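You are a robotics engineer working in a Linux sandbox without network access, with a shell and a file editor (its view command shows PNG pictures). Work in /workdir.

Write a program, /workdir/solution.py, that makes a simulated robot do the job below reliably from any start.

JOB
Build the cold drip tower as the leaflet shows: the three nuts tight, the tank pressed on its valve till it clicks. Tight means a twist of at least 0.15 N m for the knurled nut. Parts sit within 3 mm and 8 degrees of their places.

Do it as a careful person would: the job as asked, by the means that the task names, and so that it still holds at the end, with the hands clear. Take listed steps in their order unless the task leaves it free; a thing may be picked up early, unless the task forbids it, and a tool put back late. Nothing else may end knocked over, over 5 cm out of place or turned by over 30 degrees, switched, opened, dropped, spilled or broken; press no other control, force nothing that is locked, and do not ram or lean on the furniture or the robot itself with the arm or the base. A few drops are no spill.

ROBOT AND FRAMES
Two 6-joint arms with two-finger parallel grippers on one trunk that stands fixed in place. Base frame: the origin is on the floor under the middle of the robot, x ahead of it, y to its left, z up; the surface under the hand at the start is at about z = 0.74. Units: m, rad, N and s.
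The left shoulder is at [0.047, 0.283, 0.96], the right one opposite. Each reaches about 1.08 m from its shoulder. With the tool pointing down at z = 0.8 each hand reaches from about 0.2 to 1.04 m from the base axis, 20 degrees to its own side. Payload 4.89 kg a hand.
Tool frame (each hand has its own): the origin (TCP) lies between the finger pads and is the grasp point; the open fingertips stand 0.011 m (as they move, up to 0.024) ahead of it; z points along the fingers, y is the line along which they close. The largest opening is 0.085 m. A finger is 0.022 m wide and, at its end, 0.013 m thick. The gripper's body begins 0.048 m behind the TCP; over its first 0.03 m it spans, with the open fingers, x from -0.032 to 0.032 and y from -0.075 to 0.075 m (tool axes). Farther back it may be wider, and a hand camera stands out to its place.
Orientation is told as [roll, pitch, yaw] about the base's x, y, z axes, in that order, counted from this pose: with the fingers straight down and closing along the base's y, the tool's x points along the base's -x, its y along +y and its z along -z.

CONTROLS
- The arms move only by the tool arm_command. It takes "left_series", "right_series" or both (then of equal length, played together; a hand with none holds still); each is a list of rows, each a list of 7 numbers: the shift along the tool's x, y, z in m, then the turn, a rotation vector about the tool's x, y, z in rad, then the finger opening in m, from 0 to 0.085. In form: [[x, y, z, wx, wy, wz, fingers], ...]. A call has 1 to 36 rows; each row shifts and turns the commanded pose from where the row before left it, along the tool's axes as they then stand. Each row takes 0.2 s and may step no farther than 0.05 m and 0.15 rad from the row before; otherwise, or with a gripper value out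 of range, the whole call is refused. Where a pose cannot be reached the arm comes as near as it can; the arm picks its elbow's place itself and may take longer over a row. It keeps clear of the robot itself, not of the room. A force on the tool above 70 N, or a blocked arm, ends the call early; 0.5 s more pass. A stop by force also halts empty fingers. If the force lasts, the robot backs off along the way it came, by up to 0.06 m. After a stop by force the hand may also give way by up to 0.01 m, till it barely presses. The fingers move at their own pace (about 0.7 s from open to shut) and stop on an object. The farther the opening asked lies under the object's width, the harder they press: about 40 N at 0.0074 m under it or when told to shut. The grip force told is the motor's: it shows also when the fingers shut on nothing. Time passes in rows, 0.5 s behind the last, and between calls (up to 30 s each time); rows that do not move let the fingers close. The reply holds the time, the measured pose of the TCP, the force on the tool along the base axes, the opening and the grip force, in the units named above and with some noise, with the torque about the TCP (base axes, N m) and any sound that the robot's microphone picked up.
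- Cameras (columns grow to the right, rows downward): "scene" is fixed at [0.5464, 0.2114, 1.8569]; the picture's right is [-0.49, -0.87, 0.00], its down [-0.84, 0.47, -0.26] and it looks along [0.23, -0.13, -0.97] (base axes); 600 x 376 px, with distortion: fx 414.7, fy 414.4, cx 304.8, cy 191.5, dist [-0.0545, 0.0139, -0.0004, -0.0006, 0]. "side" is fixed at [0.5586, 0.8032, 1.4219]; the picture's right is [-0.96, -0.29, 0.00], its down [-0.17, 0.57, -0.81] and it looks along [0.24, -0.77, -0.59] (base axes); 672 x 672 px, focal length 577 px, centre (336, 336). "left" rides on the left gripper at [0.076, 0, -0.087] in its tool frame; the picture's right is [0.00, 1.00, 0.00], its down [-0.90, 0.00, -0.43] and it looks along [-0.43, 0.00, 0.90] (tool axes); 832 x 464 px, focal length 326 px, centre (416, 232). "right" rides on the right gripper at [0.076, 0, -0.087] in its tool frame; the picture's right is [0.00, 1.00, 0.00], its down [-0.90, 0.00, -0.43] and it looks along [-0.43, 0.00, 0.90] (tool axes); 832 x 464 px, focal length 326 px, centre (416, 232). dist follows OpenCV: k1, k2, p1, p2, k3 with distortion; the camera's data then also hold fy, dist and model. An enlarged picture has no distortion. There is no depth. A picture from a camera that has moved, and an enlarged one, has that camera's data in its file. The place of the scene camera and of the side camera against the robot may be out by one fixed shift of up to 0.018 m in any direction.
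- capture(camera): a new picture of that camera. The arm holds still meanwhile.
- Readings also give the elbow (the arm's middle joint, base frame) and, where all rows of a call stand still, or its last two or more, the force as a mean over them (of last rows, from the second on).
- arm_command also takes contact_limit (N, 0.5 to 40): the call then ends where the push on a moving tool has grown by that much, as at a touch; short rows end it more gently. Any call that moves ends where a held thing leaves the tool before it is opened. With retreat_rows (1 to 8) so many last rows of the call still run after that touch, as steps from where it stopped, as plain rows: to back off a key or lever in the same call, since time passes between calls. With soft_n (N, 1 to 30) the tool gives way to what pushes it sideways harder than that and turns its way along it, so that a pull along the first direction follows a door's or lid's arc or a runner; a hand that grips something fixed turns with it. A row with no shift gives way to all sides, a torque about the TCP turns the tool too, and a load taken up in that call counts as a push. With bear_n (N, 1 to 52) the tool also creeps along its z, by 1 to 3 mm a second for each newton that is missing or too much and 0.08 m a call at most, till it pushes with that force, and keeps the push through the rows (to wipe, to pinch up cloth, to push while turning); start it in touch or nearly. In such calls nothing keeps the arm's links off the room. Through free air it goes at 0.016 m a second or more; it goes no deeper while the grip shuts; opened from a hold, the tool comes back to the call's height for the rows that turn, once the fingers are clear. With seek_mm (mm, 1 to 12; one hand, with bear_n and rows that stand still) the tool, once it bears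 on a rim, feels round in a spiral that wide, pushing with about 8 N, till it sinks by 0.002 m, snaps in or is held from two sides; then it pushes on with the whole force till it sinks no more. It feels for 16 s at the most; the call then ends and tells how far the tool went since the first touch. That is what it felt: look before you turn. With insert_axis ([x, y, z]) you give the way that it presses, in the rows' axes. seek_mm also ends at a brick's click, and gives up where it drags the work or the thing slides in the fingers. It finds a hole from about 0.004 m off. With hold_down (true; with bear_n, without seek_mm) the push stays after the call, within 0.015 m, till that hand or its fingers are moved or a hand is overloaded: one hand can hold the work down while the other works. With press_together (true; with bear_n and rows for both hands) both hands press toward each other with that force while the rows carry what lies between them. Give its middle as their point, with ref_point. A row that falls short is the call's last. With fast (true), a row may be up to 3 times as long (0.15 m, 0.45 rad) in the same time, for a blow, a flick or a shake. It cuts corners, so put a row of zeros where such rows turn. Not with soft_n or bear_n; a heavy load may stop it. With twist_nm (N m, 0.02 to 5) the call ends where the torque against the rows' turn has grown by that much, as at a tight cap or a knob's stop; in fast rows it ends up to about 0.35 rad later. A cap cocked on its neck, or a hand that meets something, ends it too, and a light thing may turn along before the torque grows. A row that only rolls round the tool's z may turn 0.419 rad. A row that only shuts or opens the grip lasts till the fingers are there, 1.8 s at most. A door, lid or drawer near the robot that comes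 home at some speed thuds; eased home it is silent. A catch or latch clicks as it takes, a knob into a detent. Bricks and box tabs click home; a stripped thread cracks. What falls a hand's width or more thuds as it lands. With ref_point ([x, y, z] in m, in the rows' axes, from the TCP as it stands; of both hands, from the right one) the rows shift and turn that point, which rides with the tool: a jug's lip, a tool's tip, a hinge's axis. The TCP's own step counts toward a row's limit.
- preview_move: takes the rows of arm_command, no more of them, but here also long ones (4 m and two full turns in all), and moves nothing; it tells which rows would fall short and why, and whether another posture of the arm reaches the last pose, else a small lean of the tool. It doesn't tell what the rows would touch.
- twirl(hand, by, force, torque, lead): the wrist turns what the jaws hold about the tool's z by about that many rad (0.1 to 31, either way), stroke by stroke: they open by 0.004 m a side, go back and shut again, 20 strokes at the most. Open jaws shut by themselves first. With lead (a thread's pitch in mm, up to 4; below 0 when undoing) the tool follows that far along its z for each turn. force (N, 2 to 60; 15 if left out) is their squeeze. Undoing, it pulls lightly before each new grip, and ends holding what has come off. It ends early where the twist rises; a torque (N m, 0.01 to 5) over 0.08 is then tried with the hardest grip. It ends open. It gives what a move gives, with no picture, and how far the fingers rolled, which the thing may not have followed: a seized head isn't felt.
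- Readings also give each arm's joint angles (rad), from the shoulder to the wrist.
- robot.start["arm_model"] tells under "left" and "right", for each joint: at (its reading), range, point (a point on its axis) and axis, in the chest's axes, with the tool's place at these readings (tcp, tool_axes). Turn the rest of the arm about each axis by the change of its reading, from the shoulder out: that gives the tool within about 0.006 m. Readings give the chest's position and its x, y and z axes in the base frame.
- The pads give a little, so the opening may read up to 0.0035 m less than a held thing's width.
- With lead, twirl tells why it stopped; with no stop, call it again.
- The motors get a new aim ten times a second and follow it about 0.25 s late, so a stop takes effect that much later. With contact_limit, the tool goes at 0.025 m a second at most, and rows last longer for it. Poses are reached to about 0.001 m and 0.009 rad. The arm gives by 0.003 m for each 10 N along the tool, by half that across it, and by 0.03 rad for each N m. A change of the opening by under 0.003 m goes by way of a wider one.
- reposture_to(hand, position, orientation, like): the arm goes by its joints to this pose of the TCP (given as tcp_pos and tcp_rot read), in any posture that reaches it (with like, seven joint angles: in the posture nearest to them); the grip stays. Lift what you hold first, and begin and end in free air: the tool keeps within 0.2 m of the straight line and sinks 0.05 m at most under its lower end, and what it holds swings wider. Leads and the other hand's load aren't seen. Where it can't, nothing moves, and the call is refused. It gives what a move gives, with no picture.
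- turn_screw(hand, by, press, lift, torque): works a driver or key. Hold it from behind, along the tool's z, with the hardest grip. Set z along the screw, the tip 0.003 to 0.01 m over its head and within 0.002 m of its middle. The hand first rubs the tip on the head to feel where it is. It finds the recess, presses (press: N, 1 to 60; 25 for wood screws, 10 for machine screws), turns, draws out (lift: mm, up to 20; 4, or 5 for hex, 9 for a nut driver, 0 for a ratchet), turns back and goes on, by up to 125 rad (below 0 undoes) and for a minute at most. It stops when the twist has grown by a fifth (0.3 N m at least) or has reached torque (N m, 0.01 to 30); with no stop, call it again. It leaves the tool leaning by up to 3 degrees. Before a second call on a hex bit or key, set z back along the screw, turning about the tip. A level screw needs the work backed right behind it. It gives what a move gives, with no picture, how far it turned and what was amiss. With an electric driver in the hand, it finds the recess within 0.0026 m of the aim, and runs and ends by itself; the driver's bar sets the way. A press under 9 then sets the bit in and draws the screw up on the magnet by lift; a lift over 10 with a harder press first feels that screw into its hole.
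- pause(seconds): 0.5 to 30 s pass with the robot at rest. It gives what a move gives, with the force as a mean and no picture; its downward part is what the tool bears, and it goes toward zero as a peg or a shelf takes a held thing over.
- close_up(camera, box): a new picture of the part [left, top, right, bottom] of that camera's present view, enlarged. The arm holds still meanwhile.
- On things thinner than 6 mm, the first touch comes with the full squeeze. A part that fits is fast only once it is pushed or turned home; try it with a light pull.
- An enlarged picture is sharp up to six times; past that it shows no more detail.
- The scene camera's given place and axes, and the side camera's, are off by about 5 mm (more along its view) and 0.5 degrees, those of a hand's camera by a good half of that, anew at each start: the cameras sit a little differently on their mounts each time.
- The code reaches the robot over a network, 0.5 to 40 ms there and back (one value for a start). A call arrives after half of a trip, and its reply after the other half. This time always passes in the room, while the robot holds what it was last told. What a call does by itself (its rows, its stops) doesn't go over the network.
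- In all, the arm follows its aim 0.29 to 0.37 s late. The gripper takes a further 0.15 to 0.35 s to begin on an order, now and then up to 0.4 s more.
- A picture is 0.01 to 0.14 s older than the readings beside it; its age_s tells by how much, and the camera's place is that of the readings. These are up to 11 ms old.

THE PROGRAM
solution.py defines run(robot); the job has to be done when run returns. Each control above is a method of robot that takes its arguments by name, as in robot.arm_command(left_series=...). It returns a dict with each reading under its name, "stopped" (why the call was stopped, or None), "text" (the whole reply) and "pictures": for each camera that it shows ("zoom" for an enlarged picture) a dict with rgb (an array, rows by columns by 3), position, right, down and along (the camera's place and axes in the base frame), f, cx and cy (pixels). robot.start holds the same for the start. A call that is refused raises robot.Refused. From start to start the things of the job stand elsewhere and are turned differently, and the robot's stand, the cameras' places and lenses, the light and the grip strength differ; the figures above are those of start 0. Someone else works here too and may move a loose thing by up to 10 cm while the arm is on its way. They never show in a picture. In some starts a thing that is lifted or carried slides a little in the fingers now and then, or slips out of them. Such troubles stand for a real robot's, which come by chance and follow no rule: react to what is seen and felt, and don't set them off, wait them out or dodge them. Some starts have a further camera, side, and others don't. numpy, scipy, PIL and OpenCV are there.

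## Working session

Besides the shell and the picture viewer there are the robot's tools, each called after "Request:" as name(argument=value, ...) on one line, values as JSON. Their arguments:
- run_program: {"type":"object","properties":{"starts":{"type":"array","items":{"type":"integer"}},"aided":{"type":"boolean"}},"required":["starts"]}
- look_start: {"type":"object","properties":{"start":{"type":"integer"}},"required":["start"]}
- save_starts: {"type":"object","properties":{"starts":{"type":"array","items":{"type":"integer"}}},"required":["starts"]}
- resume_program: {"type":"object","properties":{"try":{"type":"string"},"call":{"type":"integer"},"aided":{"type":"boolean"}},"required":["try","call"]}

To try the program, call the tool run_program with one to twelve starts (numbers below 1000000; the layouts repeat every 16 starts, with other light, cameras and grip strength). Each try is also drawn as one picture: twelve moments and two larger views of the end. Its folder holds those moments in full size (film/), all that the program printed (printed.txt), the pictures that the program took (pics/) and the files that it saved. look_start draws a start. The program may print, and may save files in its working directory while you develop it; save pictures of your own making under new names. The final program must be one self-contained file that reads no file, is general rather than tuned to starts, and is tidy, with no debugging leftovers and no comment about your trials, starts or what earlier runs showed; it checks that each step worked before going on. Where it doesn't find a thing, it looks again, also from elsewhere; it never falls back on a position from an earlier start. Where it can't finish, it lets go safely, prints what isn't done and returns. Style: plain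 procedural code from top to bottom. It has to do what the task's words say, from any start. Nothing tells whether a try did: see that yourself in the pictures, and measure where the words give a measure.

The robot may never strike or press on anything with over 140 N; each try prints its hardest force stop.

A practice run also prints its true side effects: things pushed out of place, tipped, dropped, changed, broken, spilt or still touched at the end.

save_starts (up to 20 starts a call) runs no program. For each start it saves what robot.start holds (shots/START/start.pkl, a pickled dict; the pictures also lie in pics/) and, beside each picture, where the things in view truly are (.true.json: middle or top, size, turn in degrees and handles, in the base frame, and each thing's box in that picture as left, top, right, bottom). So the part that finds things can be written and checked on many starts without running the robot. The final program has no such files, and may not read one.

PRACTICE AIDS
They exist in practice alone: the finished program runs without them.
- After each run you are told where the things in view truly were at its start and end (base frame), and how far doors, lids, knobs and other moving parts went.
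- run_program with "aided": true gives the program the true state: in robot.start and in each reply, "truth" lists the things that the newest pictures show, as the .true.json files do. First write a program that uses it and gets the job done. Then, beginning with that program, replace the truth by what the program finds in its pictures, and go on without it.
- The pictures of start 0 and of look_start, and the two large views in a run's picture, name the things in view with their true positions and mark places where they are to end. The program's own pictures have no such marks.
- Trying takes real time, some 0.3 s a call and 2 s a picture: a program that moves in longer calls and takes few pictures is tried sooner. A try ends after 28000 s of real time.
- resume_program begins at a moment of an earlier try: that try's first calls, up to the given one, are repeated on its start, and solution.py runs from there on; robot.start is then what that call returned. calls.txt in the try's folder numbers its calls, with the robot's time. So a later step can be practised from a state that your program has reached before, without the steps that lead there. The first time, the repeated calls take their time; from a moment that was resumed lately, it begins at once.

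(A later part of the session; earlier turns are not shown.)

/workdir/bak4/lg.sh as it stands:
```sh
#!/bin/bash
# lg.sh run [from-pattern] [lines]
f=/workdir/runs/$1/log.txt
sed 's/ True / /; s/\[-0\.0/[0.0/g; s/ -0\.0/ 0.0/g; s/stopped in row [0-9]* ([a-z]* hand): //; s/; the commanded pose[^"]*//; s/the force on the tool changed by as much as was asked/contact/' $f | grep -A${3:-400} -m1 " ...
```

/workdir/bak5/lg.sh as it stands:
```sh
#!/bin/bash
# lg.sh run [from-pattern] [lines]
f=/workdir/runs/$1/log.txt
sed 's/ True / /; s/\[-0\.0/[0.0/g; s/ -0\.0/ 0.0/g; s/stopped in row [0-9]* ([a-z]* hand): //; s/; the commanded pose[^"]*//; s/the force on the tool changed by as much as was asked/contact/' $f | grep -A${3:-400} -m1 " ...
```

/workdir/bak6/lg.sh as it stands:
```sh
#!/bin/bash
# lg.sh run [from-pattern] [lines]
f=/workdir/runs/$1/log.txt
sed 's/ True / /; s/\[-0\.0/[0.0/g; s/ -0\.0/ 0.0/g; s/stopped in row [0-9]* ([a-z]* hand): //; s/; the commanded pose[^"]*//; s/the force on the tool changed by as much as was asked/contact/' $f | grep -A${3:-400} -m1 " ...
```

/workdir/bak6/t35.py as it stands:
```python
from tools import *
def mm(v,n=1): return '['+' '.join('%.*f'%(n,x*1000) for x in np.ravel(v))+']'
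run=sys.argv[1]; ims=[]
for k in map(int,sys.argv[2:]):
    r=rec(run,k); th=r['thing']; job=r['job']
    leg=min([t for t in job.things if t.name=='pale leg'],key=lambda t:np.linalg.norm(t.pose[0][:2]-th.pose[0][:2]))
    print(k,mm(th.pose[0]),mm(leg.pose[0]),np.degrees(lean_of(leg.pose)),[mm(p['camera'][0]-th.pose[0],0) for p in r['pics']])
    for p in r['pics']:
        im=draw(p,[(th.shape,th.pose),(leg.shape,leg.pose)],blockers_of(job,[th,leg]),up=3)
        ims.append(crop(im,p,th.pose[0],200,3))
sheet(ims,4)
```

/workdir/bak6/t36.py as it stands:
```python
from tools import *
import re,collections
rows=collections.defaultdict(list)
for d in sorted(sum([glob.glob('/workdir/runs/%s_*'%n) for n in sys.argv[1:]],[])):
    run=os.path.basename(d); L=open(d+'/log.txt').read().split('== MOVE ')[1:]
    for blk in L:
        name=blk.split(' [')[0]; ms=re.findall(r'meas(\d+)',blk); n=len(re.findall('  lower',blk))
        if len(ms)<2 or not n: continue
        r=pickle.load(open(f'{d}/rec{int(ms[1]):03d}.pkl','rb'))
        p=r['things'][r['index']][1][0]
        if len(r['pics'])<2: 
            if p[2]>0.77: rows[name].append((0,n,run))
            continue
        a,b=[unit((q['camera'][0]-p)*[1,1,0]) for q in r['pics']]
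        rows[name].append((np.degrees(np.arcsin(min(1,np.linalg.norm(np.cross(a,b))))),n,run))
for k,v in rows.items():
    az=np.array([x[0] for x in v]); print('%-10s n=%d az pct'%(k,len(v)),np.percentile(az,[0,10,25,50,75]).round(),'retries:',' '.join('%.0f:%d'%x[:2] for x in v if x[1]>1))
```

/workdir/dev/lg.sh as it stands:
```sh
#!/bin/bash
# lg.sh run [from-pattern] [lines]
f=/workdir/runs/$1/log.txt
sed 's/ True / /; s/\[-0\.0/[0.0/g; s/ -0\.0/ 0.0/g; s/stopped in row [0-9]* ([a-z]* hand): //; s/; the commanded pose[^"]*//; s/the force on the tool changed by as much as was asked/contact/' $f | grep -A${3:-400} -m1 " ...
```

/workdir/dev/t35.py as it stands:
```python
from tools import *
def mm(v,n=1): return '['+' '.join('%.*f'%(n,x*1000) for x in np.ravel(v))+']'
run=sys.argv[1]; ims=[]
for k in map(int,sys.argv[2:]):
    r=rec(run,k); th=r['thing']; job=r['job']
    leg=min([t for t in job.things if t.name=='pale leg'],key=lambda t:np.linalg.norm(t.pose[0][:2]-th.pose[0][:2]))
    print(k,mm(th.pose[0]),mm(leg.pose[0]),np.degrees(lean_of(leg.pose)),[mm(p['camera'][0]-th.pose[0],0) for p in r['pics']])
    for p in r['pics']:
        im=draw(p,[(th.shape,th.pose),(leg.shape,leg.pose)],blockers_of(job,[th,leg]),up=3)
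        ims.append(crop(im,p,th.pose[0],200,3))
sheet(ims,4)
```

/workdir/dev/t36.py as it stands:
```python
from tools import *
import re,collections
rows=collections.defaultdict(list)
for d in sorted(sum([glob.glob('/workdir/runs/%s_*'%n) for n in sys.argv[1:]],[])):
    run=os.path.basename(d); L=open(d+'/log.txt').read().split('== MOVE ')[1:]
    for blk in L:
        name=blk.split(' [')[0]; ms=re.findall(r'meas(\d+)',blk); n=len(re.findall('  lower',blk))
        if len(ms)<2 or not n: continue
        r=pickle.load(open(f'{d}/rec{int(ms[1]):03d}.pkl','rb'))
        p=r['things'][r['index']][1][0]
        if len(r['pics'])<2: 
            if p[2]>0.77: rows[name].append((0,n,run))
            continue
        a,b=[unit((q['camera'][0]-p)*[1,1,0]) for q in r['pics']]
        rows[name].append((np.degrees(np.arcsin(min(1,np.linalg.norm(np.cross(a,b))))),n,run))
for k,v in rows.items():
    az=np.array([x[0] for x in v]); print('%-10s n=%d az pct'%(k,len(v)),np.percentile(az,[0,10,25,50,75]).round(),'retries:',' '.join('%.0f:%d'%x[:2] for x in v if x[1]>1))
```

Request:
run_program(starts=[240,241,242,243,244,245,246,247,248,249,250,251], aided=true)

```text
start 240: the program ran to its end; ended at 1527 s after 657 calls; force stops 0; side effects: none; picture: runs/036_start240/film.png
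truly, at the start (base frame, m): tower base middle [0.834, 0.031, 0.757], turned -79.0 degrees; dark leg middle [0.91, -0.179, 0.807], turned -88.0 degrees; pale leg middle [0.848, -0.181, 0.798], turned -88.0 degrees; dark leg middle [0.914, -0.258, 0.807], turned -88.0 degrees; pale leg middle [0.852, -0.261, 0.798], turned -88.0 degrees; dark leg middle [0.917, -0.338, 0.807], turned -88.0 degrees; pale leg middle [0.855, -0.341, 0.798], turned -88.0 degrees; dark deck middle [0.875, 0.33, 0.766], turned -90.0 degrees; pale deck middle [0.725, 0.33, 0.766], turned -90.0 degrees; coffee carafe middle [0.726, -0.363, 0.783], turned -49.0 degrees; filter cup middle [1.045, -0.066, 0.773], turned -162.0 degrees; filter sieve middle [0.695, -0.001, 0.767], turned -128.0 degrees; shower plate middle [0.64, 0.092, 0.751], turned 161.0 degrees; drip valve middle [0.93, -0.461, 0.761], turned -33.0 degrees; tank lid middle [0.675, -0.27, 0.756], turned 45.0 degrees; knurled nut middle [0.827, 0.209, 0.753], turned 39.0 degrees
truly, at the end (base frame, m): tower base middle [0.787, 0.08, 0.757], turned -90.0 degrees; dark leg middle [0.828, 0.08, 0.822], turned -93.0 degrees; pale leg middle [0.827, 0.08, 0.923], turned -7.0 degrees; dark leg middle [0.752, 0.132, 0.822], turned -94.0 degrees; pale leg middle [0.752, 0.132, 0.923], turned -98.0 degrees; dark leg middle [0.752, 0.028, 0.822], turned -94.0 degrees; pale leg middle [0.753, 0.028, 0.924], turned -98.0 degrees; dark deck middle [0.789, 0.08, 0.865], turned -90.0 degrees; pale deck middle [0.789, 0.08, 0.96], turned -89.0 degrees; coffee carafe middle [0.772, 0.08, 0.798], turned -19.0 degrees; filter cup middle [0.772, 0.08, 0.878], turned -162.0 degrees; filter sieve middle [0.771, 0.081, 0.876], turned -125.0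 degrees; shower plate middle [0.771, 0.081, 0.916], turned -174.0 degrees; drip valve middle [0.773, 0.08, 0.966], turned 17.0 degrees; tank lid middle [0.773, 0.08, 1.061], turned 72.0 degrees; knurled nut middle [0.752, 0.132, 0.973], turned 50.0 degrees
The base is in place.
The carafe is in place.
The dark leg is in place.
The dark leg is in place.
The dark leg is in place.
The dark deck is in place.
The cup is in place.
The sieve is in place.
The plate is in place.
The pale leg is in place.
The pale leg is in place.
The pale leg is in place.
The pale deck is in place.
The nut is in place.
The nut is in place.
The nut is in place.
The valve is in place.
The tank is in place.
The lid is in place.

start 241: the program ran to its end; ended at 938 s after 470 calls; force stops 0; side effects: none; picture: runs/036_start241/film.png
truly, at the start (base frame, m): tower base middle [0.842, 0.03, 0.757], turned 147.0 degrees; dark leg middle [0.928, -0.135, 0.807], turned -90.0 degrees; pale leg middle [0.866, -0.135, 0.798], turned -90.0 degrees; dark leg middle [0.928, -0.215, 0.807], turned -90.0 degrees; pale leg middle [0.866, -0.215, 0.798], turned -90.0 degrees; dark leg middle [0.928, -0.295, 0.807], turned -90.0 degrees; pale leg middle [0.866, -0.295, 0.798], turned -90.0 degrees; dark deck middle [0.875, 0.38, 0.766], turned -90.0 degrees; pale deck middle [0.725, 0.38, 0.766], turned -90.0 degrees; coffee carafe middle [1.026, -0.245, 0.778], turned -41.0 degrees; filter cup middle [0.669, -0.299, 0.778], turned 75.0 degrees; filter sieve middle [0.61, -0.095, 0.767], turned 139.0 degrees; shower plate middle [0.803, 0.19, 0.751], turned 149.0 degrees; drip valve middle [0.984, 0.01, 0.761], turned -30.0 degrees; tank lid middle [0.779, -0.304, 0.756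], turned 7.0 degrees; knurled nut middle [0.971, 0.287, 0.75], turned 44.0 degrees
truly, at the end (base frame, m): tower base middle [0.751, -0.004, 0.757], turned -90.0 degrees; dark leg middle [0.792, -0.004, 0.822], turned -94.0 degrees; pale leg middle [0.792, -0.004, 0.923], turned -6.0 degrees; dark leg middle [0.716, 0.048, 0.822], turned -91.0 degrees; pale leg middle [0.716, 0.048, 0.924], turned -90.0 degrees; dark leg middle [0.716, -0.056, 0.822], turned -91.0 degrees; pale leg middle [0.716, -0.056, 0.924], turned -91.0 degrees; dark deck middle [0.753, -0.004, 0.865], turned -90.0 degrees; pale deck middle [0.752, -0.004, 0.96], turned -89.0 degrees; coffee carafe middle [0.736, -0.004, 0.798], turned -26.0 degrees; filter cup middle [0.736, -0.004, 0.878], turned 90.0 degrees; filter sieve middle [0.737, -0.004, 0.876], turned 140.0 degrees; shower plate middle [0.736, -0.004, 0.917], turned 119.0 degrees; drip valve middle [0.984, 0.01, 0.761], turned -30.0 degrees; tank lid middle [0.779, -0.304, 0.756], turned 7.0 degrees; knurled nut middle [0.971, 0.287, 0.75], turned 44.0 degrees
The base is in place.
The carafe is in place.
The dark leg is in place.
The dark leg is in place.
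The dark leg is in place.
The dark deck is in place.
The cup is in place.
The sieve is in place.
The plate is in place.
The pale leg is in place.
The pale leg is in place.
The pale leg is in place.
The pale deck is in place.
Stopped: a nut does not come tight. Not in place: tank, lid, valve, nut, nut, nut

start 242: the program ran to its end; ended at 1802 s after 824 calls; force stops 0; side effects: none; picture: runs/036_start242/film.png
truly, at the start (base frame, m): tower base middle [0.858, 0.033, 0.757], turned -50.0 degrees; dark leg middle [0.928, -0.185, 0.807], turned -90.0 degrees; pale leg middle [0.866, -0.185, 0.798], turned -90.0 degrees; dark leg middle [0.928, -0.265, 0.807], turned -90.0 degrees; pale leg middle [0.866, -0.265, 0.798], turned -90.0 degrees; dark leg middle [0.928, -0.345, 0.807], turned -90.0 degrees; pale leg middle [0.866, -0.345, 0.798], turned -90.0 degrees; dark deck middle [0.894, 0.325, 0.766], turned -89.0 degrees; pale deck middle [0.745, 0.322, 0.766], turned -89.0 degrees; coffee carafe middle [0.785, -0.353, 0.783], turned -90.0 degrees; filter cup middle [1.099, -0.274, 0.773], turned -12.0 degrees; filter sieve middle [0.814, -0.497, 0.767], turned -57.0 degrees; shower plate middle [0.683, 0.087, 0.751], turned 160.0 degrees; drip valve middle [0.67, -0.094, 0.761], turned 133.0 degrees; tank lid middle [0.724, -0.25, 0.756], turned 37.0 degrees; knurled nut middle [0.68, -0.003, 0.748], turned 11.0 degrees
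truly, at the end (base frame, m): tower base middle [0.787, 0.068, 0.757], turned -90.0 degrees; dark leg middle [0.828, 0.069, 0.822], turned -93.0 degrees; pale leg middle [0.828, 0.069, 0.923], turned -97.0 degrees; dark leg middle [0.752, 0.12, 0.822], turned -94.0 degrees; pale leg middle [0.752, 0.12, 0.923], turned -98.0 degrees; dark leg middle [0.752, 0.016, 0.822], turned -94.0 degrees; pale leg middle [0.752, 0.016, 0.923], turned -98.0 degrees; dark deck middle [0.789, 0.068, 0.865], turned -90.0 degrees; pale deck middle [0.79, 0.069, 0.96], turned -89.0 degrees; coffee carafe middle [0.771, 0.068, 0.798], turned -65.0 degrees; filter cup middle [0.771, 0.068, 0.878], turned 3.0 degrees; filter sieve middle [0.771, 0.068, 0.876], turned -129.0 degrees; shower plate middle [0.77, 0.068, 0.916], turned 161.0 degrees; drip valve middle [0.772, 0.068, 0.966], turned 150.0 degrees; tank lid middle [0.772, 0.069, 1.061], turned 67.0 degrees; knurled nut middle [0.752, 0.12, 0.973], turned -55.0 degrees
The base is in place.
The carafe is in place.
The dark leg is in place.
The dark leg is in place.
The dark leg is in place.
The dark deck is in place.
The cup is in place.
The sieve is in place.
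The plate is in place.
The pale leg is in place.
The pale leg is in place.
The pale leg is in place.
The pale deck is in place.
The nut is in place.
The nut is in place.
The nut is in place.
The valve is in place.
The tank is in place.
The lid is in place.

start 243: the program ran to its end; ended at 1551 s after 660 calls; force stops 0; side effects: none; picture: runs/036_start243/film.png
truly, at the start (base frame, m): tower base middle [0.842, 0.006, 0.757], turned 160.0 degrees; dark leg middle [0.928, -0.185, 0.807], turned -90.0 degrees; pale leg middle [0.866, -0.185, 0.798], turned -90.0 degrees; dark leg middle [0.928, -0.265, 0.807], turned -90.0 degrees; pale leg middle [0.866, -0.265, 0.798], turned -90.0 degrees; dark leg middle [0.928, -0.345, 0.807], turned -90.0 degrees; pale leg middle [0.866, -0.345, 0.798], turned -90.0 degrees; dark deck middle [0.875, 0.33, 0.766], turned -90.0 degrees; pale deck middle [0.725, 0.33, 0.766], turned -90.0 degrees; coffee carafe middle [0.774, -0.285, 0.783], turned 19.0 degrees; filter cup middle [1.032, -0.421, 0.773], turned 152.0 degrees; filter sieve middle [0.788, -0.505, 0.767], turned 34.0 degrees; shower plate middle [0.738, 0.207, 0.756], turned 127.0 degrees; drip valve middle [0.682, -0.006, 0.761], turned -151.0 degrees; tank lid middle [0.641, -0.429, 0.751], turned -149.0 degrees; knurled nut middle [0.798, 0.142, 0.748], turned -89.0 degrees
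truly, at the end (base frame, m): tower base middle [0.787, 0.067, 0.757], turned -90.0 degrees; dark leg middle [0.828, 0.068, 0.822], turned -93.0 degrees; pale leg middle [0.827, 0.068, 0.924], turned -97.0 degrees; dark leg middle [0.752, 0.119, 0.822], turned -94.0 degrees; pale leg middle [0.752, 0.119, 0.923], turned -98.0 degrees; dark leg middle [0.752, 0.016, 0.822], turned -94.0 degrees; pale leg middle [0.752, 0.016, 0.923], turned -99.0 degrees; dark deck middle [0.789, 0.068, 0.865], turned -90.0 degrees; pale deck middle [0.788, 0.067, 0.96], turned -90.0 degrees; coffee carafe middle [0.772, 0.068, 0.798], turned 49.0 degrees; filter cup middle [0.771, 0.067, 0.878], turned -164.0 degrees; filter sieve middle [0.772, 0.068, 0.876], turned 76.0 degrees; shower plate middle [0.772, 0.067, 0.916], turned 142.0 degrees; drip valve middle [0.771, 0.067, 0.966], turned -178.0 degrees; tank lid middle [0.77, 0.067, 1.061], turned -105.0 degrees; knurled nut middle [0.827, 0.068, 0.973], turned 179.0 degrees
The base is in place.
The carafe is in place.
The dark leg is in place.
The dark leg is in place.
The dark leg is in place.
The dark deck is in place.
The cup is in place.
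The sieve is in place.
The plate is in place.
The pale leg is in place.
The pale leg is in place.
The pale leg is in place.
The pale deck is in place.
The nut is in place.
The nut is in place.
The nut is in place.
The valve is in place.
The tank is in place.
The lid is in place.

start 244: the program ran to its end; ended at 1600 s after 719 calls; force stops 0; side effects: none; picture: runs/036_start244/film.png
truly, at the start (base frame, m): tower base middle [0.791, 0.033, 0.757], turned -102.0 degrees; dark leg middle [0.928, -0.135, 0.807], turned -90.0 degrees; pale leg middle [0.866, -0.135, 0.798], turned -90.0 degrees; dark leg middle [0.928, -0.215, 0.807], turned -90.0 degrees; pale leg middle [0.866, -0.215, 0.798], turned -90.0 degrees; dark leg middle [0.928, -0.295, 0.807], turned -90.0 degrees; pale leg middle [0.866, -0.295, 0.798], turned -90.0 degrees; dark deck middle [0.875, 0.38, 0.766], turned -90.0 degrees; pale deck middle [0.725, 0.38, 0.766], turned -90.0 degrees; coffee carafe middle [0.86, -0.406, 0.778], turned -137.0 degrees; filter cup middle [1.064, -0.23, 0.773], turned 157.0 degrees; filter sieve middle [0.676, -0.302, 0.772], turned -152.0 degrees; shower plate middle [0.929, 0.182, 0.751], turned -67.0 degrees; drip valve middle [0.656, -0.026, 0.761], turned 44.0 degrees; tank lid middle [0.758, -0.434, 0.751], turned 83.0 degrees; knurled nut middle [1.001, 0.019, 0.748], turned -5.0 degrees
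truly, at the end (base frame, m): tower base middle [0.812, 0.128, 0.757], turned -90.0 degrees; dark leg middle [0.852, 0.128, 0.822], turned -93.0 degrees; pale leg middle [0.852, 0.128, 0.923], turned -97.0 degrees; dark leg middle [0.776, 0.18, 0.822], turned -94.0 degrees; pale leg middle [0.776, 0.18, 0.923], turned -98.0 degrees; dark leg middle [0.776, 0.076, 0.822], turned -94.0 degrees; pale leg middle [0.776, 0.076, 0.923], turned -98.0 degrees; dark deck middle [0.813, 0.128, 0.865], turned -90.0 degrees; pale deck middle [0.814, 0.127, 0.96], turned -90.0 degrees; coffee carafe middle [0.796, 0.128, 0.798], turned -91.0 degrees; filter cup middle [0.796, 0.128, 0.878], turned -172.0 degrees; filter sieve middle [0.796, 0.129, 0.876], turned -119.0 degrees; shower plate middle [0.796, 0.129, 0.916], turned 9.0 degrees; drip valve middle [0.797, 0.126, 0.966], turned 60.0 degrees; tank lid middle [0.797, 0.126, 1.061], turned 129.0 degrees; knurled nut middle [0.852, 0.128, 0.973], turned -44.0 degrees
The base is in place.
The carafe is in place.
The dark leg is in place.
The dark leg is in place.
The dark leg is in place.
The dark deck is in place.
The cup is in place.
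The sieve is in place.
The plate is in place.
The pale leg is in place.
The pale leg is in place.
The pale leg is in place.
The pale deck is in place.
The nut is in place.
The nut is in place.
The nut is in place.
The valve is in place.
The tank is in place.
The lid is in place.

start 245: the program ran to its end; ended at 1413 s after 616 calls; force stops 0; side effects: none; picture: runs/036_start245/film.png
truly, at the start (base frame, m): tower base middle [0.806, 0.043, 0.757], turned 76.0 degrees; dark leg middle [0.928, -0.185, 0.807], turned -90.0 degrees; pale leg middle [0.866, -0.185, 0.798], turned -90.0 degrees; dark leg middle [0.928, -0.265, 0.807], turned -90.0 degrees; pale leg middle [0.866, -0.265, 0.798], turned -90.0 degrees; dark leg middle [0.928, -0.345, 0.807], turned -90.0 degrees; pale leg middle [0.866, -0.345, 0.798], turned -90.0 degrees; dark deck middle [0.872, 0.324, 0.766], turned -91.0 degrees; pale deck middle [0.722, 0.328, 0.766], turned -91.0 degrees; coffee carafe middle [0.801, -0.272, 0.783], turned 42.0 degrees; filter cup middle [1.046, -0.247, 0.773], turned -84.0 degrees; filter sieve middle [0.895, -0.098, 0.767], turned -61.0 degrees; shower plate middle [0.668, 0.066, 0.751], turned -137.0 degrees; drip valve middle [0.642, -0.019, 0.761], turned 23.0 degrees; tank lid middle [0.703, -0.319, 0.756], turned -16.0 degrees; knurled nut middle [0.989, 0.026, 0.748], turned -112.0 degrees
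truly, at the end (base frame, m): tower base middle [0.787, 0.08, 0.757], turned -90.0 degrees; dark leg middle [0.828, 0.081, 0.822], turned -93.0 degrees; pale leg middle [0.827, 0.081, 0.924], turned -7.0 degrees; dark leg middle [0.752, 0.132, 0.822], turned -94.0 degrees; pale leg middle [0.752, 0.132, 0.924], turned -98.0 degrees; dark leg middle [0.752, 0.028, 0.822], turned -94.0 degrees; pale leg middle [0.752, 0.028, 0.923], turned -97.0 degrees; dark deck middle [0.789, 0.08, 0.865], turned -90.0 degrees; pale deck middle [0.789, 0.08, 0.96], turned -89.0 degrees; coffee carafe middle [0.772, 0.08, 0.798], turned 73.0 degrees; filter cup middle [0.771, 0.08, 0.878], turned -54.0 degrees; filter sieve middle [0.772, 0.081, 0.876], turned -66.0 degrees; shower plate middle [0.771, 0.08, 0.917], turned -138.0 degrees; drip valve middle [0.772, 0.079, 0.966], turned 40.0 degrees; tank lid middle [0.772, 0.079, 1.061], turned 15.0 degrees; knurled nut middle [0.752, 0.132, 0.973], turned -145.0 degrees
The base is in place.
The carafe is in place.
The dark leg is in place.
The dark leg is in place.
The dark leg is in place.
The dark deck is in place.
The cup is in place.
The sieve is in place.
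The plate is in place.
The pale leg is in place.
The pale leg is in place.
The pale leg is in place.
The pale deck is in place.
The nut is in place.
The nut is in place.
The nut is in place.
The valve is in place.
The tank is in place.
The lid is in place.

start 246: the program ran to its end; ended at 1550 s after 650 calls; force stops 0; side effects: none; picture: runs/036_start246/film.png
truly, at the start (base frame, m): tower base middle [0.822, -0.028, 0.757], turned -78.0 degrees; dark leg middle [0.928, -0.185, 0.807], turned -90.0 degrees; pale leg middle [0.866, -0.185, 0.798], turned -90.0 degrees; dark leg middle [0.928, -0.265, 0.807], turned -90.0 degrees; pale leg middle [0.866, -0.265, 0.798], turned -90.0 degrees; dark leg middle [0.928, -0.345, 0.807], turned -90.0 degrees; pale leg middle [0.866, -0.345, 0.798], turned -90.0 degrees; dark deck middle [0.861, 0.341, 0.766], turned -90.0 degrees; pale deck middle [0.711, 0.342, 0.766], turned -90.0 degrees; coffee carafe middle [0.761, -0.3, 0.783], turned -64.0 degrees; filter cup middle [0.683, -0.078, 0.773], turned 162.0 degrees; filter sieve middle [0.815, -0.175, 0.772], turned -22.0 degrees; shower plate middle [0.662, 0.12, 0.751], turned 179.0 degrees; drip valve middle [0.734, -0.218, 0.766], turned -66.0 degrees; tank lid middle [0.718, -0.446, 0.751], turned 4.0 degrees; knurled nut middle [0.985, 0.362, 0.748], turned -12.0 degrees
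truly, at the end (base frame, m): tower base middle [0.799, 0.091, 0.757], turned -90.0 degrees; dark leg middle [0.84, 0.091, 0.822], turned -94.0 degrees; pale leg middle [0.84, 0.091, 0.923], turned -8.0 degrees; dark leg middle [0.764, 0.143, 0.822], turned -94.0 degrees; pale leg middle [0.764, 0.143, 0.923], turned -98.0 degrees; dark leg middle [0.764, 0.039, 0.822], turned -94.0 degrees; pale leg middle [0.764, 0.039, 0.923], turned -98.0 degrees; dark deck middle [0.801, 0.091, 0.865], turned -90.0 degrees; pale deck middle [0.802, 0.09, 0.96], turned -90.0 degrees; coffee carafe middle [0.784, 0.09, 0.798], turned -38.0 degrees; filter cup middle [0.783, 0.091, 0.878], turned 180.0 degrees; filter sieve middle [0.783, 0.089, 0.876], turned -7.0 degrees; shower plate middle [0.783, 0.09, 0.916], turned -151.0 degrees; drip valve middle [0.784, 0.089, 0.966], turned -34.0 degrees; tank lid middle [0.784, 0.09, 1.061], turned -26.0 degrees; knurled nut middle [0.764, 0.039, 0.973], turned -61.0 degrees
The base is in place.
The carafe is in place.
The dark leg is in place.
The dark leg is in place.
The dark leg is in place.
The dark deck is in place.
The cup is in place.
The sieve is in place.
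The plate is in place.
The pale leg is in place.
The pale leg is in place.
The pale leg is in place.
The pale deck is in place.
The nut is in place.
The nut is in place.
The nut is in place.
The valve is in place.
The tank is in place.
The lid is in place.

start 247: the program ran to its end; ended at 1481 s after 651 calls; force stops 0; side effects: none; picture: runs/036_start247/film.png
truly, at the start (base frame, m): tower base middle [0.79, 0.099, 0.757], turned -110.0 degrees; dark leg middle [0.928, -0.085, 0.807], turned -90.0 degrees; pale leg middle [0.866, -0.085, 0.798], turned -90.0 degrees; dark leg middle [0.928, -0.165, 0.807], turned -90.0 degrees; pale leg middle [0.866, -0.165, 0.798], turned -90.0 degrees; dark leg middle [0.928, -0.245, 0.807], turned -90.0 degrees; pale leg middle [0.866, -0.245, 0.798], turned -90.0 degrees; dark deck middle [0.88, 0.437, 0.766], turned -88.0 degrees; pale deck middle [0.731, 0.433, 0.766], turned -88.0 degrees; coffee carafe middle [0.69, -0.155, 0.783], turned -69.0 degrees; filter cup middle [0.964, 0.026, 0.773], turned -50.0 degrees; filter sieve middle [0.792, -0.188, 0.772], turned 3.0 degrees; shower plate middle [0.786, 0.245, 0.751], turned 161.0 degrees; drip valve middle [0.672, -0.266, 0.766], turned -5.0 degrees; tank lid middle [0.892, -0.394, 0.751], turned -111.0 degrees; knurled nut middle [0.966, 0.239, 0.748], turned 171.0 degrees
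truly, at the end (base frame, m): tower base middle [0.752, 0.056, 0.757], turned -90.0 degrees; dark leg middle [0.792, 0.056, 0.822], turned -94.0 degrees; pale leg middle [0.792, 0.056, 0.924], turned -98.0 degrees; dark leg middle [0.717, 0.108, 0.822], turned -94.0 degrees; pale leg middle [0.717, 0.108, 0.923], turned -98.0 degrees; dark leg middle [0.716, 0.004, 0.822], turned -94.0 degrees; pale leg middle [0.716, 0.004, 0.924], turned -99.0 degrees; dark deck middle [0.753, 0.056, 0.865], turned -90.0 degrees; pale deck middle [0.753, 0.057, 0.96], turned -90.0 degrees; coffee carafe middle [0.736, 0.055, 0.798], turned -55.0 degrees; filter cup middle [0.736, 0.056, 0.878], turned -19.0 degrees; filter sieve middle [0.735, 0.057, 0.876], turned 30.0 degrees; shower plate middle [0.736, 0.056, 0.916], turned 146.0 degrees; drip valve middle [0.735, 0.056, 0.966], turned 22.0 degrees; tank lid middle [0.735, 0.056, 1.061], turned -81.0 degrees; knurled nut middle [0.792, 0.056, 0.973], turned 120.0 degrees
The base is in place.
The carafe is in place.
The dark leg is in place.
The dark leg is in place.
The dark leg is in place.
The dark deck is in place.
The cup is in place.
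The sieve is in place.
The plate is in place.
The pale leg is in place.
The pale leg is in place.
The pale leg is in place.
The pale deck is in place.
The nut is in place.
The nut is in place.
The nut is in place.
The valve is in place.
The tank is in place.
The lid is in place.

start 248: the program ran to its end; ended at 1736 s after 813 calls; force stops 0; side effects: none; picture: runs/036_start248/film.png
truly, at the start (base frame, m): tower base middle [0.811, 0.115, 0.757], turned -90.0 degrees; dark leg middle [0.928, -0.085, 0.807], turned -90.0 degrees; pale leg middle [0.866, -0.085, 0.798], turned -90.0 degrees; dark leg middle [0.928, -0.165, 0.807], turned -90.0 degrees; pale leg middle [0.866, -0.165, 0.798], turned -90.0 degrees; dark leg middle [0.928, -0.245, 0.807], turned -90.0 degrees; pale leg middle [0.866, -0.245, 0.798], turned -90.0 degrees; dark deck middle [0.875, 0.43, 0.766], turned -90.0 degrees; pale deck middle [0.725, 0.43, 0.766], turned -90.0 degrees; coffee carafe middle [0.953, -0.363, 0.778], turned -92.0 degrees; filter cup middle [0.752, -0.068, 0.778], turned 1.0 degrees; filter sieve middle [0.737, 0.002, 0.767], turned 152.0 degrees; shower plate middle [0.676, 0.207, 0.751], turned 60.0 degrees; drip valve middle [0.799, -0.002, 0.761], turned -147.0 degrees; tank lid middle [0.813, -0.331, 0.751], turned -79.0 degrees; knurled nut middle [0.928, 0.203, 0.748], turned 20.0 degrees
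truly, at the end (base frame, m): tower base middle [0.752, 0.176, 0.757], turned -90.0 degrees; dark leg middle [0.792, 0.176, 0.822], turned -93.0 degrees; pale leg middle [0.792, 0.177, 0.924], turned -98.0 degrees; dark leg middle [0.716, 0.228, 0.822], turned -94.0 degrees; pale leg middle [0.716, 0.228, 0.923], turned -98.0 degrees; dark leg middle [0.716, 0.124, 0.822], turned 176.0 degrees; pale leg middle [0.716, 0.123, 0.924], turned -99.0 degrees; dark deck middle [0.753, 0.176, 0.865], turned -90.0 degrees; pale deck middle [0.753, 0.177, 0.96], turned -89.0 degrees; coffee carafe middle [0.737, 0.176, 0.798], turned -62.0 degrees; filter cup middle [0.736, 0.177, 0.878], turned 16.0 degrees; filter sieve middle [0.737, 0.176, 0.876], turned 155.0 degrees; shower plate middle [0.736, 0.177, 0.917], turned 61.0 degrees; drip valve middle [0.736, 0.177, 0.966], turned -132.0 degrees; tank lid middle [0.736, 0.177, 1.061], turned -48.0 degrees; knurled nut middle [0.792, 0.177, 0.973], turned 76.0 degrees
The base is in place.
The carafe is in place.
The dark leg is in place.
The dark leg is in place.
The dark leg is in place.
The dark deck is in place.
The cup is in place.
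The sieve is in place.
The plate is in place.
The pale leg is in place.
The pale leg is in place.
The pale leg is in place.
The pale deck is in place.
The nut is in place.
The nut is in place.
The nut is in place.
The valve is in place.
The tank is in place.
The lid is in place.

start 249: the program ran to its end; ended at 1513 s after 642 calls; force stops 0; side effects: none; picture: runs/036_start249/film.png
truly, at the start (base frame, m): tower base middle [0.811, 0.015, 0.757], turned -90.0 degrees; dark leg middle [0.928, -0.185, 0.807], turned -90.0 degrees; pale leg middle [0.866, -0.185, 0.798], turned -90.0 degrees; dark leg middle [0.928, -0.265, 0.807], turned -90.0 degrees; pale leg middle [0.866, -0.265, 0.798], turned -90.0 degrees; dark leg middle [0.928, -0.345, 0.807], turned -90.0 degrees; pale leg middle [0.866, -0.345, 0.798], turned -90.0 degrees; dark deck middle [0.859, 0.343, 0.766], turned -90.0 degrees; pale deck middle [0.709, 0.343, 0.766], turned -90.0 degrees; coffee carafe middle [1.071, -0.241, 0.778], turned 30.0 degrees; filter cup middle [0.959, 0.001, 0.773], turned -106.0 degrees; filter sieve middle [0.862, -0.108, 0.767], turned 126.0 degrees; shower plate middle [0.823, 0.134, 0.751], turned -96.0 degrees; drip valve middle [1.001, -0.441, 0.761], turned -141.0 degrees; tank lid middle [0.674, -0.041, 0.751], turned -129.0 degrees; knurled nut middle [0.723, 0.139, 0.748], turned -15.0 degrees
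truly, at the end (base frame, m): tower base middle [0.753, -0.018, 0.757], turned -90.0 degrees; dark leg middle [0.793, -0.018, 0.822], turned -93.0 degrees; pale leg middle [0.793, -0.018, 0.923], turned -97.0 degrees; dark leg middle [0.717, 0.034, 0.822], turned -94.0 degrees; pale leg middle [0.717, 0.033, 0.924], turned -98.0 degrees; dark leg middle [0.717, -0.07, 0.822], turned -94.0 degrees; pale leg middle [0.717, -0.07, 0.923], turned -98.0 degrees; dark deck middle [0.754, -0.018, 0.865], turned -90.0 degrees; pale deck middle [0.754, -0.019, 0.96], turned -89.0 degrees; coffee carafe middle [0.737, -0.018, 0.798], turned 15.0 degrees; filter cup middle [0.737, -0.018, 0.878], turned -105.0 degrees; filter sieve middle [0.737, -0.019, 0.876], turned 41.0 degrees; shower plate middle [0.737, -0.019, 0.916], turned -145.0 degrees; drip valve middle [0.737, -0.018, 0.966], turned -108.0 degrees; tank lid middle [0.736, -0.018, 1.061], turned -129.0 degrees; knurled nut middle [0.717, 0.033, 0.973], turned -30.0 degrees
The base is in place.
The carafe is in place.
The dark leg is in place.
The dark leg is in place.
The dark leg is in place.
The dark deck is in place.
The cup is in place.
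The sieve is in place.
The plate is in place.
The pale leg is in place.
The pale leg is in place.
The pale leg is in place.
The pale deck is in place.
The nut is in place.
The nut is in place.
The nut is in place.
The valve is in place.
The tank is in place.
The lid is in place.

start 250: the program ran to its end; ended at 1899 s after 866 calls; force stops 0; side effects: none; picture: runs/036_start250/film.png
truly, at the start (base frame, m): tower base middle [0.975, -0.002, 0.757], turned 13.0 degrees; dark leg middle [0.907, -0.178, 0.807], turned -90.0 degrees; pale leg middle [0.845, -0.177, 0.798], turned -90.0 degrees; dark leg middle [0.907, -0.258, 0.807], turned -90.0 degrees; pale leg middle [0.845, -0.257, 0.798], turned -90.0 degrees; dark leg middle [0.906, -0.338, 0.807], turned -90.0 degrees; pale leg middle [0.844, -0.337, 0.798], turned -90.0 degrees; dark deck middle [0.875, 0.33, 0.766], turned -90.0 degrees; pale deck middle [0.688, 0.108, 0.751], turned -92.0 degrees; coffee carafe middle [0.771, -0.49, 0.778], turned -16.0 degrees; filter cup middle [1.04, -0.3, 0.773], turned 50.0 degrees; filter sieve middle [0.752, -0.196, 0.772], turned 64.0 degrees; shower plate middle [0.661, -0.019, 0.751], turned -39.0 degrees; drip valve middle [0.892, -0.443, 0.761], turned -104.0 degrees; tank lid middle [0.668, -0.341, 0.756], turned -90.0 degrees; knurled nut middle [0.942, 0.13, 0.748], turned 133.0 degrees
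truly, at the end (base frame, m): tower base middle [0.692, -0.028, 0.757], turned -90.0 degrees; dark leg middle [0.732, -0.028, 0.822], turned -94.0 degrees; pale leg middle [0.732, -0.028, 0.924], turned -98.0 degrees; dark leg middle [0.657, 0.024, 0.822], turned -94.0 degrees; pale leg middle [0.657, 0.024, 0.923], turned -98.0 degrees; dark leg middle [0.656, -0.08, 0.822], turned -94.0 degrees; pale leg middle [0.657, -0.08, 0.923], turned -99.0 degrees; dark deck middle [0.694, -0.028, 0.865], turned -90.0 degrees; pale deck middle [0.694, -0.028, 0.96], turned -89.0 degrees; coffee carafe middle [0.676, -0.029, 0.798], turned 14.0 degrees; filter cup middle [0.676, -0.028, 0.878], turned 79.0 degrees; filter sieve middle [0.676, -0.028, 0.876], turned 95.0 degrees; shower plate middle [0.675, -0.028, 0.916], turned -40.0 degrees; drip valve middle [0.677, -0.028, 0.966], turned -51.0 degrees; tank lid middle [0.676, -0.028, 1.061], turned -74.0 degrees; knurled nut middle [0.656, -0.08, 0.973], turned 168.0 degrees
The base is in place.
The carafe is in place.
The dark leg is in place.
The dark leg is in place.
The dark leg is in place.
The dark deck is in place.
The cup is in place.
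The sieve is in place.
The plate is in place.
The pale leg is in place.
The pale leg is in place.
The pale leg is in place.
The pale deck is in place.
The nut is in place.
The nut is in place.
The nut is in place.
The valve is in place.
The tank is in place.
The lid is in place.

start 251: the program ran to its end; ended at 1551 s after 668 calls; force stops 0; side effects: none; picture: runs/036_start251/film.png
truly, at the start (base frame, m): tower base middle [0.768, 0.075, 0.757], turned 6.0 degrees; dark leg middle [0.928, -0.085, 0.807], turned -90.0 degrees; pale leg middle [0.866, -0.085, 0.798], turned -90.0 degrees; dark leg middle [0.928, -0.165, 0.807], turned -90.0 degrees; pale leg middle [0.866, -0.165, 0.798], turned -90.0 degrees; dark leg middle [0.928, -0.245, 0.807], turned -90.0 degrees; pale leg middle [0.866, -0.245, 0.798], turned -90.0 degrees; dark deck middle [0.875, 0.43, 0.766], turned -90.0 degrees; pale deck middle [0.725, 0.43, 0.766], turned -90.0 degrees; coffee carafe middle [0.785, -0.253, 0.783], turned -90.0 degrees; filter cup middle [0.695, -0.246, 0.778], turned -171.0 degrees; filter sieve middle [0.797, -0.09, 0.772], turned 26.0 degrees; shower plate middle [0.757, 0.236, 0.751], turned 178.0 degrees; drip valve middle [0.904, -0.304, 0.761], turned -50.0 degrees; tank lid middle [0.707, -0.351, 0.751], turned -23.0 degrees; knurled nut middle [0.728, 0.308, 0.753], turned 47.0 degrees
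truly, at the end (base frame, m): tower base middle [0.751, 0.055, 0.757], turned -90.0 degrees; dark leg middle [0.792, 0.055, 0.822], turned -93.0 degrees; pale leg middle [0.791, 0.055, 0.924], turned -98.0 degrees; dark leg middle [0.716, 0.107, 0.822], turned -94.0 degrees; pale leg middle [0.716, 0.107, 0.923], turned -99.0 degrees; dark leg middle [0.716, 0.003, 0.822], turned -94.0 degrees; pale leg middle [0.716, 0.003, 0.923], turned -98.0 degrees; dark deck middle [0.753, 0.055, 0.865], turned -90.0 degrees; pale deck middle [0.753, 0.054, 0.96], turned -89.0 degrees; coffee carafe middle [0.736, 0.055, 0.798], turned -60.0 degrees; filter cup middle [0.736, 0.055, 0.878], turned -141.0 degrees; filter sieve middle [0.737, 0.056, 0.876], turned -6.0 degrees; shower plate middle [0.736, 0.055, 0.917], turned 159.0 degrees; drip valve middle [0.736, 0.054, 0.966], turned -16.0 degrees; tank lid middle [0.737, 0.054, 1.061], turned 6.0 degrees; knurled nut middle [0.716, 0.003, 0.973], turned -9.0 degrees
The base is in place.
The carafe is in place.
The dark leg is in place.
The dark leg is in place.
The dark leg is in place.
The dark deck is in place.
The cup is in place.
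The sieve is in place.
The plate is in place.
The pale leg is in place.
The pale leg is in place.
The pale leg is in place.
The pale deck is in place.
The nut is in place.
The nut is in place.
The nut is in place.
The valve is in place.
The tank is in place.
The lid is in place.
```

```bash
cd /workdir/dev; ./lg.sh 036_start241 "MOVE nut" 70 230; python3 t36.py 036
```

```text
 643 == MOVE nut [628.7 321.8 739.0] y-0.0 l1.6 to [790.9 -3.7 971.7] y179.8 l0.0
 654   hover n62 n93 d [6.6 0.7 0.0] l14.7 
 666   pick right tilt 53 w24  gap 0.0236 29.8
 675   meas39 H93 p91 p89 moved [-3.2 -1.1 4.3] seat moved [-0.3 0.2 0.2] off [-1.6 -3.0 24.4] y0.0 l0.3 
 678   meas40 H93 p93 p93 moved [0.0 0.1 0.1] seat moved [0.1 0.1 0.2] off [-0.1 -0.1 7.8] y0.0 l0.3 
 686   lower [-0.3 -0.1 -0.9] from [0.0 -0.1 7.4] F [-1.0, -1.1, 0.9] stop
 689   meas41 n78 p90 p100 moved [-0.3 0.0 -1.2] seat moved [0.6 -0.1 -0.1] off [-0.9 0.1 -1.1] y0.0 l0.8 
 689   => nut [790.3 -3.4 971.0] y14.3 l0.8 seat [-0.9 0.1 -1.1]
 689 == TIGHTEN
 763     TW r [791.0 -5.7 1000.8] F [-0.1, -0.6, -0.4] T [0.02, 0.02, 0.01] gap 0.0361 0.1 ['fingers rolled: 18.326', 'strokes: 7']
 825     TW r [792.7 -4.8 999.4] F [-0.8, -0.6, 0.4] T [0.0, 0.01, 0.05] gap 0.0363 0.0 ['fingers rolled: 15.708', 'strokes: 6']
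 861     TW r [793.2 -5.0 999.4] F [0.3, -0.6, -1.0] T [0.01, 0.05, 0.01] gap 0.0357 0.1 ['fingers rolled: 4.695', 'strokes: 4', 'stopped: the twist at the wrist rose to the torque asked for']
 868   meas42 False n55 moved [0.0 0.0 0.0] seat moved [0.0 0.0 0.0] off [-0.4 -1.0 4.1] y0.0 l0.0 
 895     TW r [790.4 -4.3 1000.6] F [0.5, 0.3, 1.1] T [0.03, 0.01, 0.01] gap 0.0358 0.0 ['fingers rolled: 0.349', 'strokes: 2', 'stopped: the twist at the wrist rose to the torque asked for']
 902   meas43 False n55 moved [0.0 0.0 0.0] seat moved [0.0 0.0 0.0] off [-0.4 -1.0 4.7] y0.0 l0.0 
 926     TW r [790.6 -3.8 1001.5] F [0.3, 0.3, 0.4] T [0.02, 0.02, 0.03] gap 0.0364 0.1 ['fingers rolled: 0.698', 'strokes: 2', 'stopped: the twist at the wrist rose to the torque asked for']
 932   meas44 False n54 moved [0.0 0.0 0.0] seat moved [0.0 0.0 0.0] off [-0.4 -1.0 5.9] y0.0 l0.0 
 938 END cpu 98
carafe     n=12 az pct [57. 74. 80. 83. 85.] retries: 
dark leg   n=37 az pct [50. 53. 54. 66. 77.] retries: 78:8
dark deck  n=12 az pct [74. 81. 82. 84. 85.] retries: 
cup        n=12 az pct [69. 70. 82. 84. 85.] retries: 
sieve      n=12 az pct [43. 48. 49. 60. 62.] retries: 
plate      n=12 az pct [42. 43. 45. 49. 60.] retries: 
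pale leg   n=36 az pct [66. 68. 71. 83. 85.] retries: 
pale deck  n=12 az pct [80. 81. 82. 83. 85.] retries: 
nut        n=34 az pct [40. 42. 43. 45. 47.] retries: 46:2 48:2
valve      n=11 az pct [43. 46. 47. 49. 49.] retries: 
tank       n=11 az pct [72. 77. 80. 83. 84.] retries: 
lid        n=11 az pct [41. 44. 46. 49. 80.] retries: 
```

View /workdir/runs/036_start241/film.png

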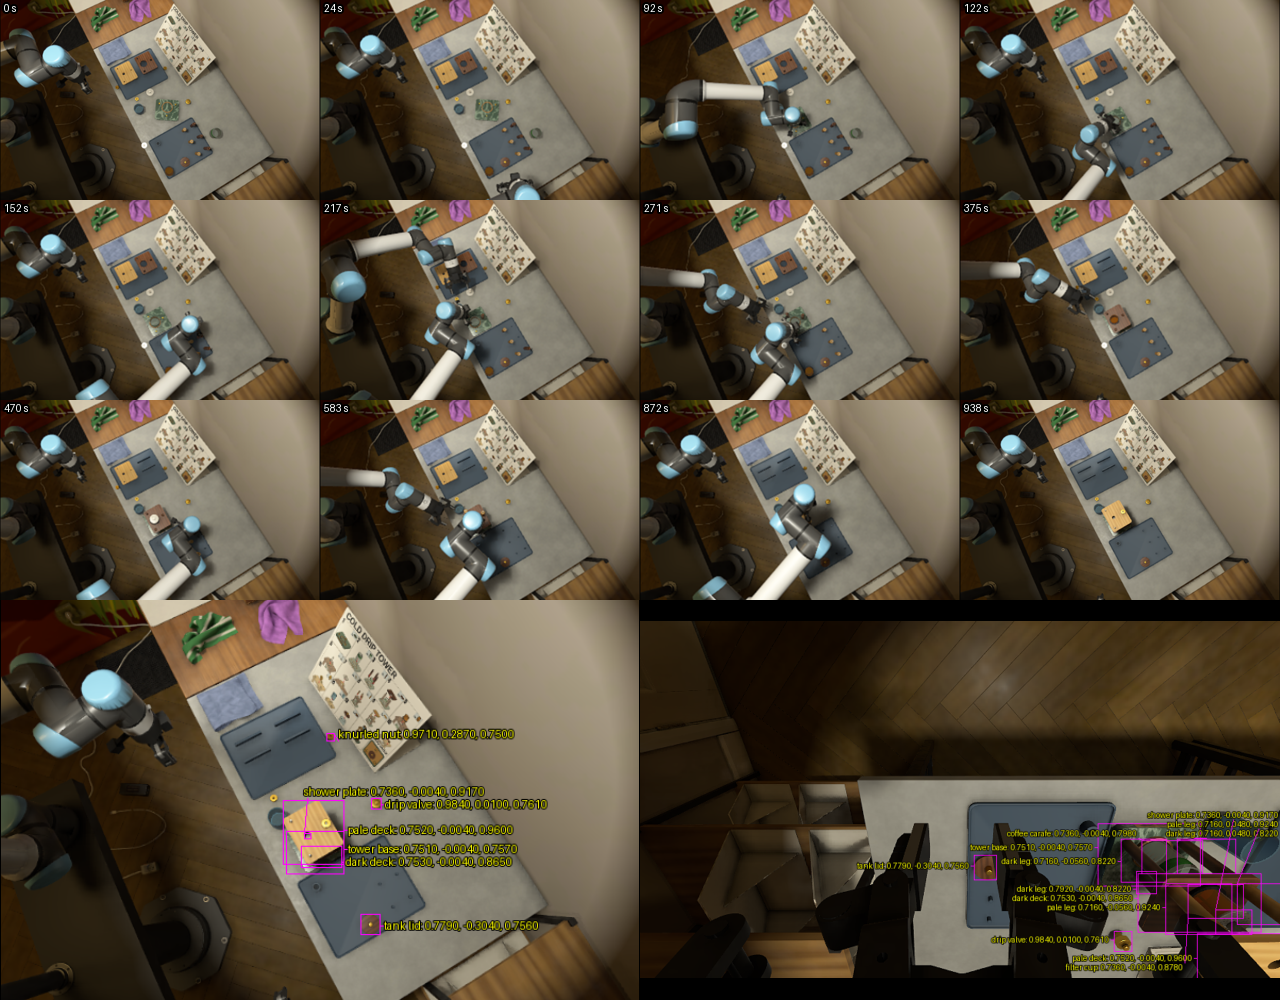

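```bash
cd /workdir/dev; grep -h -A5 "== TIGHTEN" ../runs/036_start24[0235]/log.txt | grep "TW\|meas" | sed "s/F \[.*gap//; s/'stopped: the twist.*/STOP/" | cut -c1-150 | head -40; python3 t35.py 036_start241 41 42 43 44; grep -c "lower" ../runs/036_*/log.txt
```

```text
 836     TW l [827.2 79.5 999.2]  0.0355 0.0 ['fingers rolled: 18.326', 'strokes: 7']
 898     TW l [827.4 79.5 997.1]  0.0345 0.1 ['fingers rolled: 15.708', 'strokes: 6']
 934     TW l [827.9 79.6 997.0]  0.0345 0.1 ['fingers rolled: 4.643', 'strokes: 4', STOP
 941   meas44 True n82 p80 p80 moved [0.7 0.2 -1.3] seat moved [1.1 0.4 0.2] off [-0.8 -0.5 -0.6] y0.0 l0.9 
1061     TW l [752.1 131.6 998.9]  0.0356 0.1 ['fingers rolled: 18.326', 'strokes: 7']
1122     TW l [752.7 131.1 997.2]  0.0348 0.1 ['fingers rolled: 15.708', 'strokes: 6']
1158     TW l [753.2 132.0 997.5]  0.0348 0.2 ['fingers rolled: 4.643', 'strokes: 4', STOP
1166   meas48 True n86 p91 moved [0.1 0.6 -2.8] seat moved [-0.1 -0.4 0.0] off [0.4 1.2 -0.4] y0.0 l1.0 TRUE[0.7 -0.1 -0.2] y50 l0
1281     TW l [752.4 28.0 998.6]  0.0344 0.1 ['fingers rolled: 18.5', 'strokes: 7']
1343     TW l [754.3 28.7 996.4]  0.0344 0.0 ['fingers rolled: 15.708', 'strokes: 6']
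1379     TW l [753.0 28.8 996.7]  0.0344 0.1 ['fingers rolled: 4.189', 'strokes: 4', STOP
1386   meas52 True n92 p86 moved [0.3 0.1 -0.8] seat moved [-0.6 -0.2 0.1] off [-0.7 1.6 -0.5] y0.0 l0.2 
1089     TW l [827.6 67.6 999.7]  0.0349 0.1 ['fingers rolled: 18.326', 'strokes: 7']
1151     TW l [826.4 67.2 999.1]  0.0349 0.1 ['fingers rolled: 15.708', 'strokes: 6']
1186     TW l [827.5 67.4 998.8]  0.0339 0.1 ['fingers rolled: 4.189', 'strokes: 4', STOP
1193   meas52 True n81 p78 p77 moved [0.5 -0.2 -2.7] seat moved [1.2 -0.2 -0.4] off [-1.1 -1.0 -0.6] y0.0 l0.9 
1314     TW l [751.5 120.4 998.0]  0.0372 0.1 ['fingers rolled: 18.326', 'strokes: 7']
1377     TW l [752.6 120.2 997.1]  0.0369 0.0 ['fingers rolled: 15.708', 'strokes: 6']
1414     TW l [752.4 120.9 997.2]  0.0362 0.1 ['fingers rolled: 4.66', 'strokes: 4', STOP
1420   meas56 True n81 p87 moved [-0.1 0.4 -3.4] seat moved [0.7 -0.1 -0.4] off [-0.4 0.2 -0.5] y0.0 l0.7 TRUE[0.7 -0.5 0.5] y-55 l0
1557     TW l [752.5 16.0 998.1]  0.0347 0.0 ['fingers rolled: 18.5', 'strokes: 7']
1620     TW l [751.8 15.8 995.7]  0.0347 0.0 ['fingers rolled: 15.708', 'strokes: 6']
1656     TW l [752.7 16.5 995.5]  0.0347 0.1 ['fingers rolled: 4.206', 'strokes: 4', STOP
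1663   meas60 True n84 p77 p78 moved [-0.1 -0.2 -0.8] seat moved [0.5 0.2 -0.3] off [-1.1 -0.4 -0.5] y0.0 l0.4 
 844     TW l [828.3 68.0 997.7]  0.0366 0.1 ['fingers rolled: 18.326', 'strokes: 7']
 906     TW l [828.2 67.4 995.4]  0.0362 0.1 ['fingers rolled: 15.708', 'strokes: 6']
 943     TW l [828.6 67.6 995.4]  0.0344 0.0 ['fingers rolled: 4.695', 'strokes: 4', STOP
 950   meas47 True n77 p75 p74 moved [-0.3 -0.2 0.1] seat moved [0.8 -0.6 0.4] off [-0.5 0.9 -0.6] y0.0 l1.2 TRUE[0.4 -0.2 -0.0] y179 l0
1075     TW l [751.9 119.0 996.6]  0.0342 0.2 ['fingers rolled: 18.326', 'strokes: 7']
1138     TW l [752.2 119.3 994.4]  0.0342 0.0 ['fingers rolled: 15.708', 'strokes: 6']
1176     TW l [752.5 119.1 994.7]  0.0342 0.2 ['fingers rolled: 4.241', 'strokes: 4', STOP
1184   meas51 True n80 p81 moved [0.0 0.1 -0.3] seat moved [0.3 -0.9 0.4] off [0.8 1.2 -0.6] y0.0 l0.6 
1305     TW l [752.2 15.5 998.1]  0.0343 0.1 ['fingers rolled: 18.5', 'strokes: 7']
1368     TW l [751.9 15.7 996.1]  0.0343 0.2 ['fingers rolled: 15.708', 'strokes: 6']
1404     TW l [752.4 15.3 995.3]  0.0343 0.0 ['fingers rolled: 4.241', 'strokes: 4', STOP
1412   meas55 True n73 p72 p62 moved [0.8 -0.1 -0.1] seat moved [0.4 -0.3 -0.0] off [0.1 1.5 -0.6] y0.0 l0.3 
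 734     TW l [827.9 80.5 999.3]  0.0351 0.0 ['fingers rolled: 18.326', 'strokes: 7']
 794     TW l [827.3 80.9 997.3]  0.0351 0.1 ['fingers rolled: 15.708', 'strokes: 6']
 828     TW l [828.2 80.0 997.6]  0.0341 0.0 ['fingers rolled: 4.224', 'strokes: 4', STOP
 835   meas42 True n79 p80 p78 moved [-0.2 -0.2 -3.3] seat moved [0.5 -0.8 -0.2] off [-0.8 0.5 -0.6] y0.0 l0.7 
41 [790.3 -3.4 971.0] [791.4 -3.8 870.1] 0.16181330959157164 ['[-116 -29 93]', '[-289 167 79]']
42 [790.3 -3.4 969.8] [791.4 -3.8 870.1] 0.16181330959157164 ['[-72 11 163]', '[0 275 65]']
43 [790.3 -3.4 970.4] [791.4 -3.8 870.1] 0.16181330959157164 ['[-73 21 163]', '[0 275 65]']
44 [790.3 -3.4 971.7] [791.4 -3.8 870.1] 0.16181330959157164 ['[-64 -42 163]', '[-163 223 65]']
../runs/036_start240/log.txt:20
../runs/036_start241/log.txt:14
../runs/036_start242/log.txt:22
../runs/036_start243/log.txt:21
../runs/036_start244/log.txt:20
../runs/036_start245/log.txt:19
../runs/036_start246/log.txt:19
../runs/036_start247/log.txt:19
../runs/036_start248/log.txt:29
../runs/036_start249/log.txt:19
../runs/036_start250/log.txt:23
../runs/036_start251/log.txt:19
```

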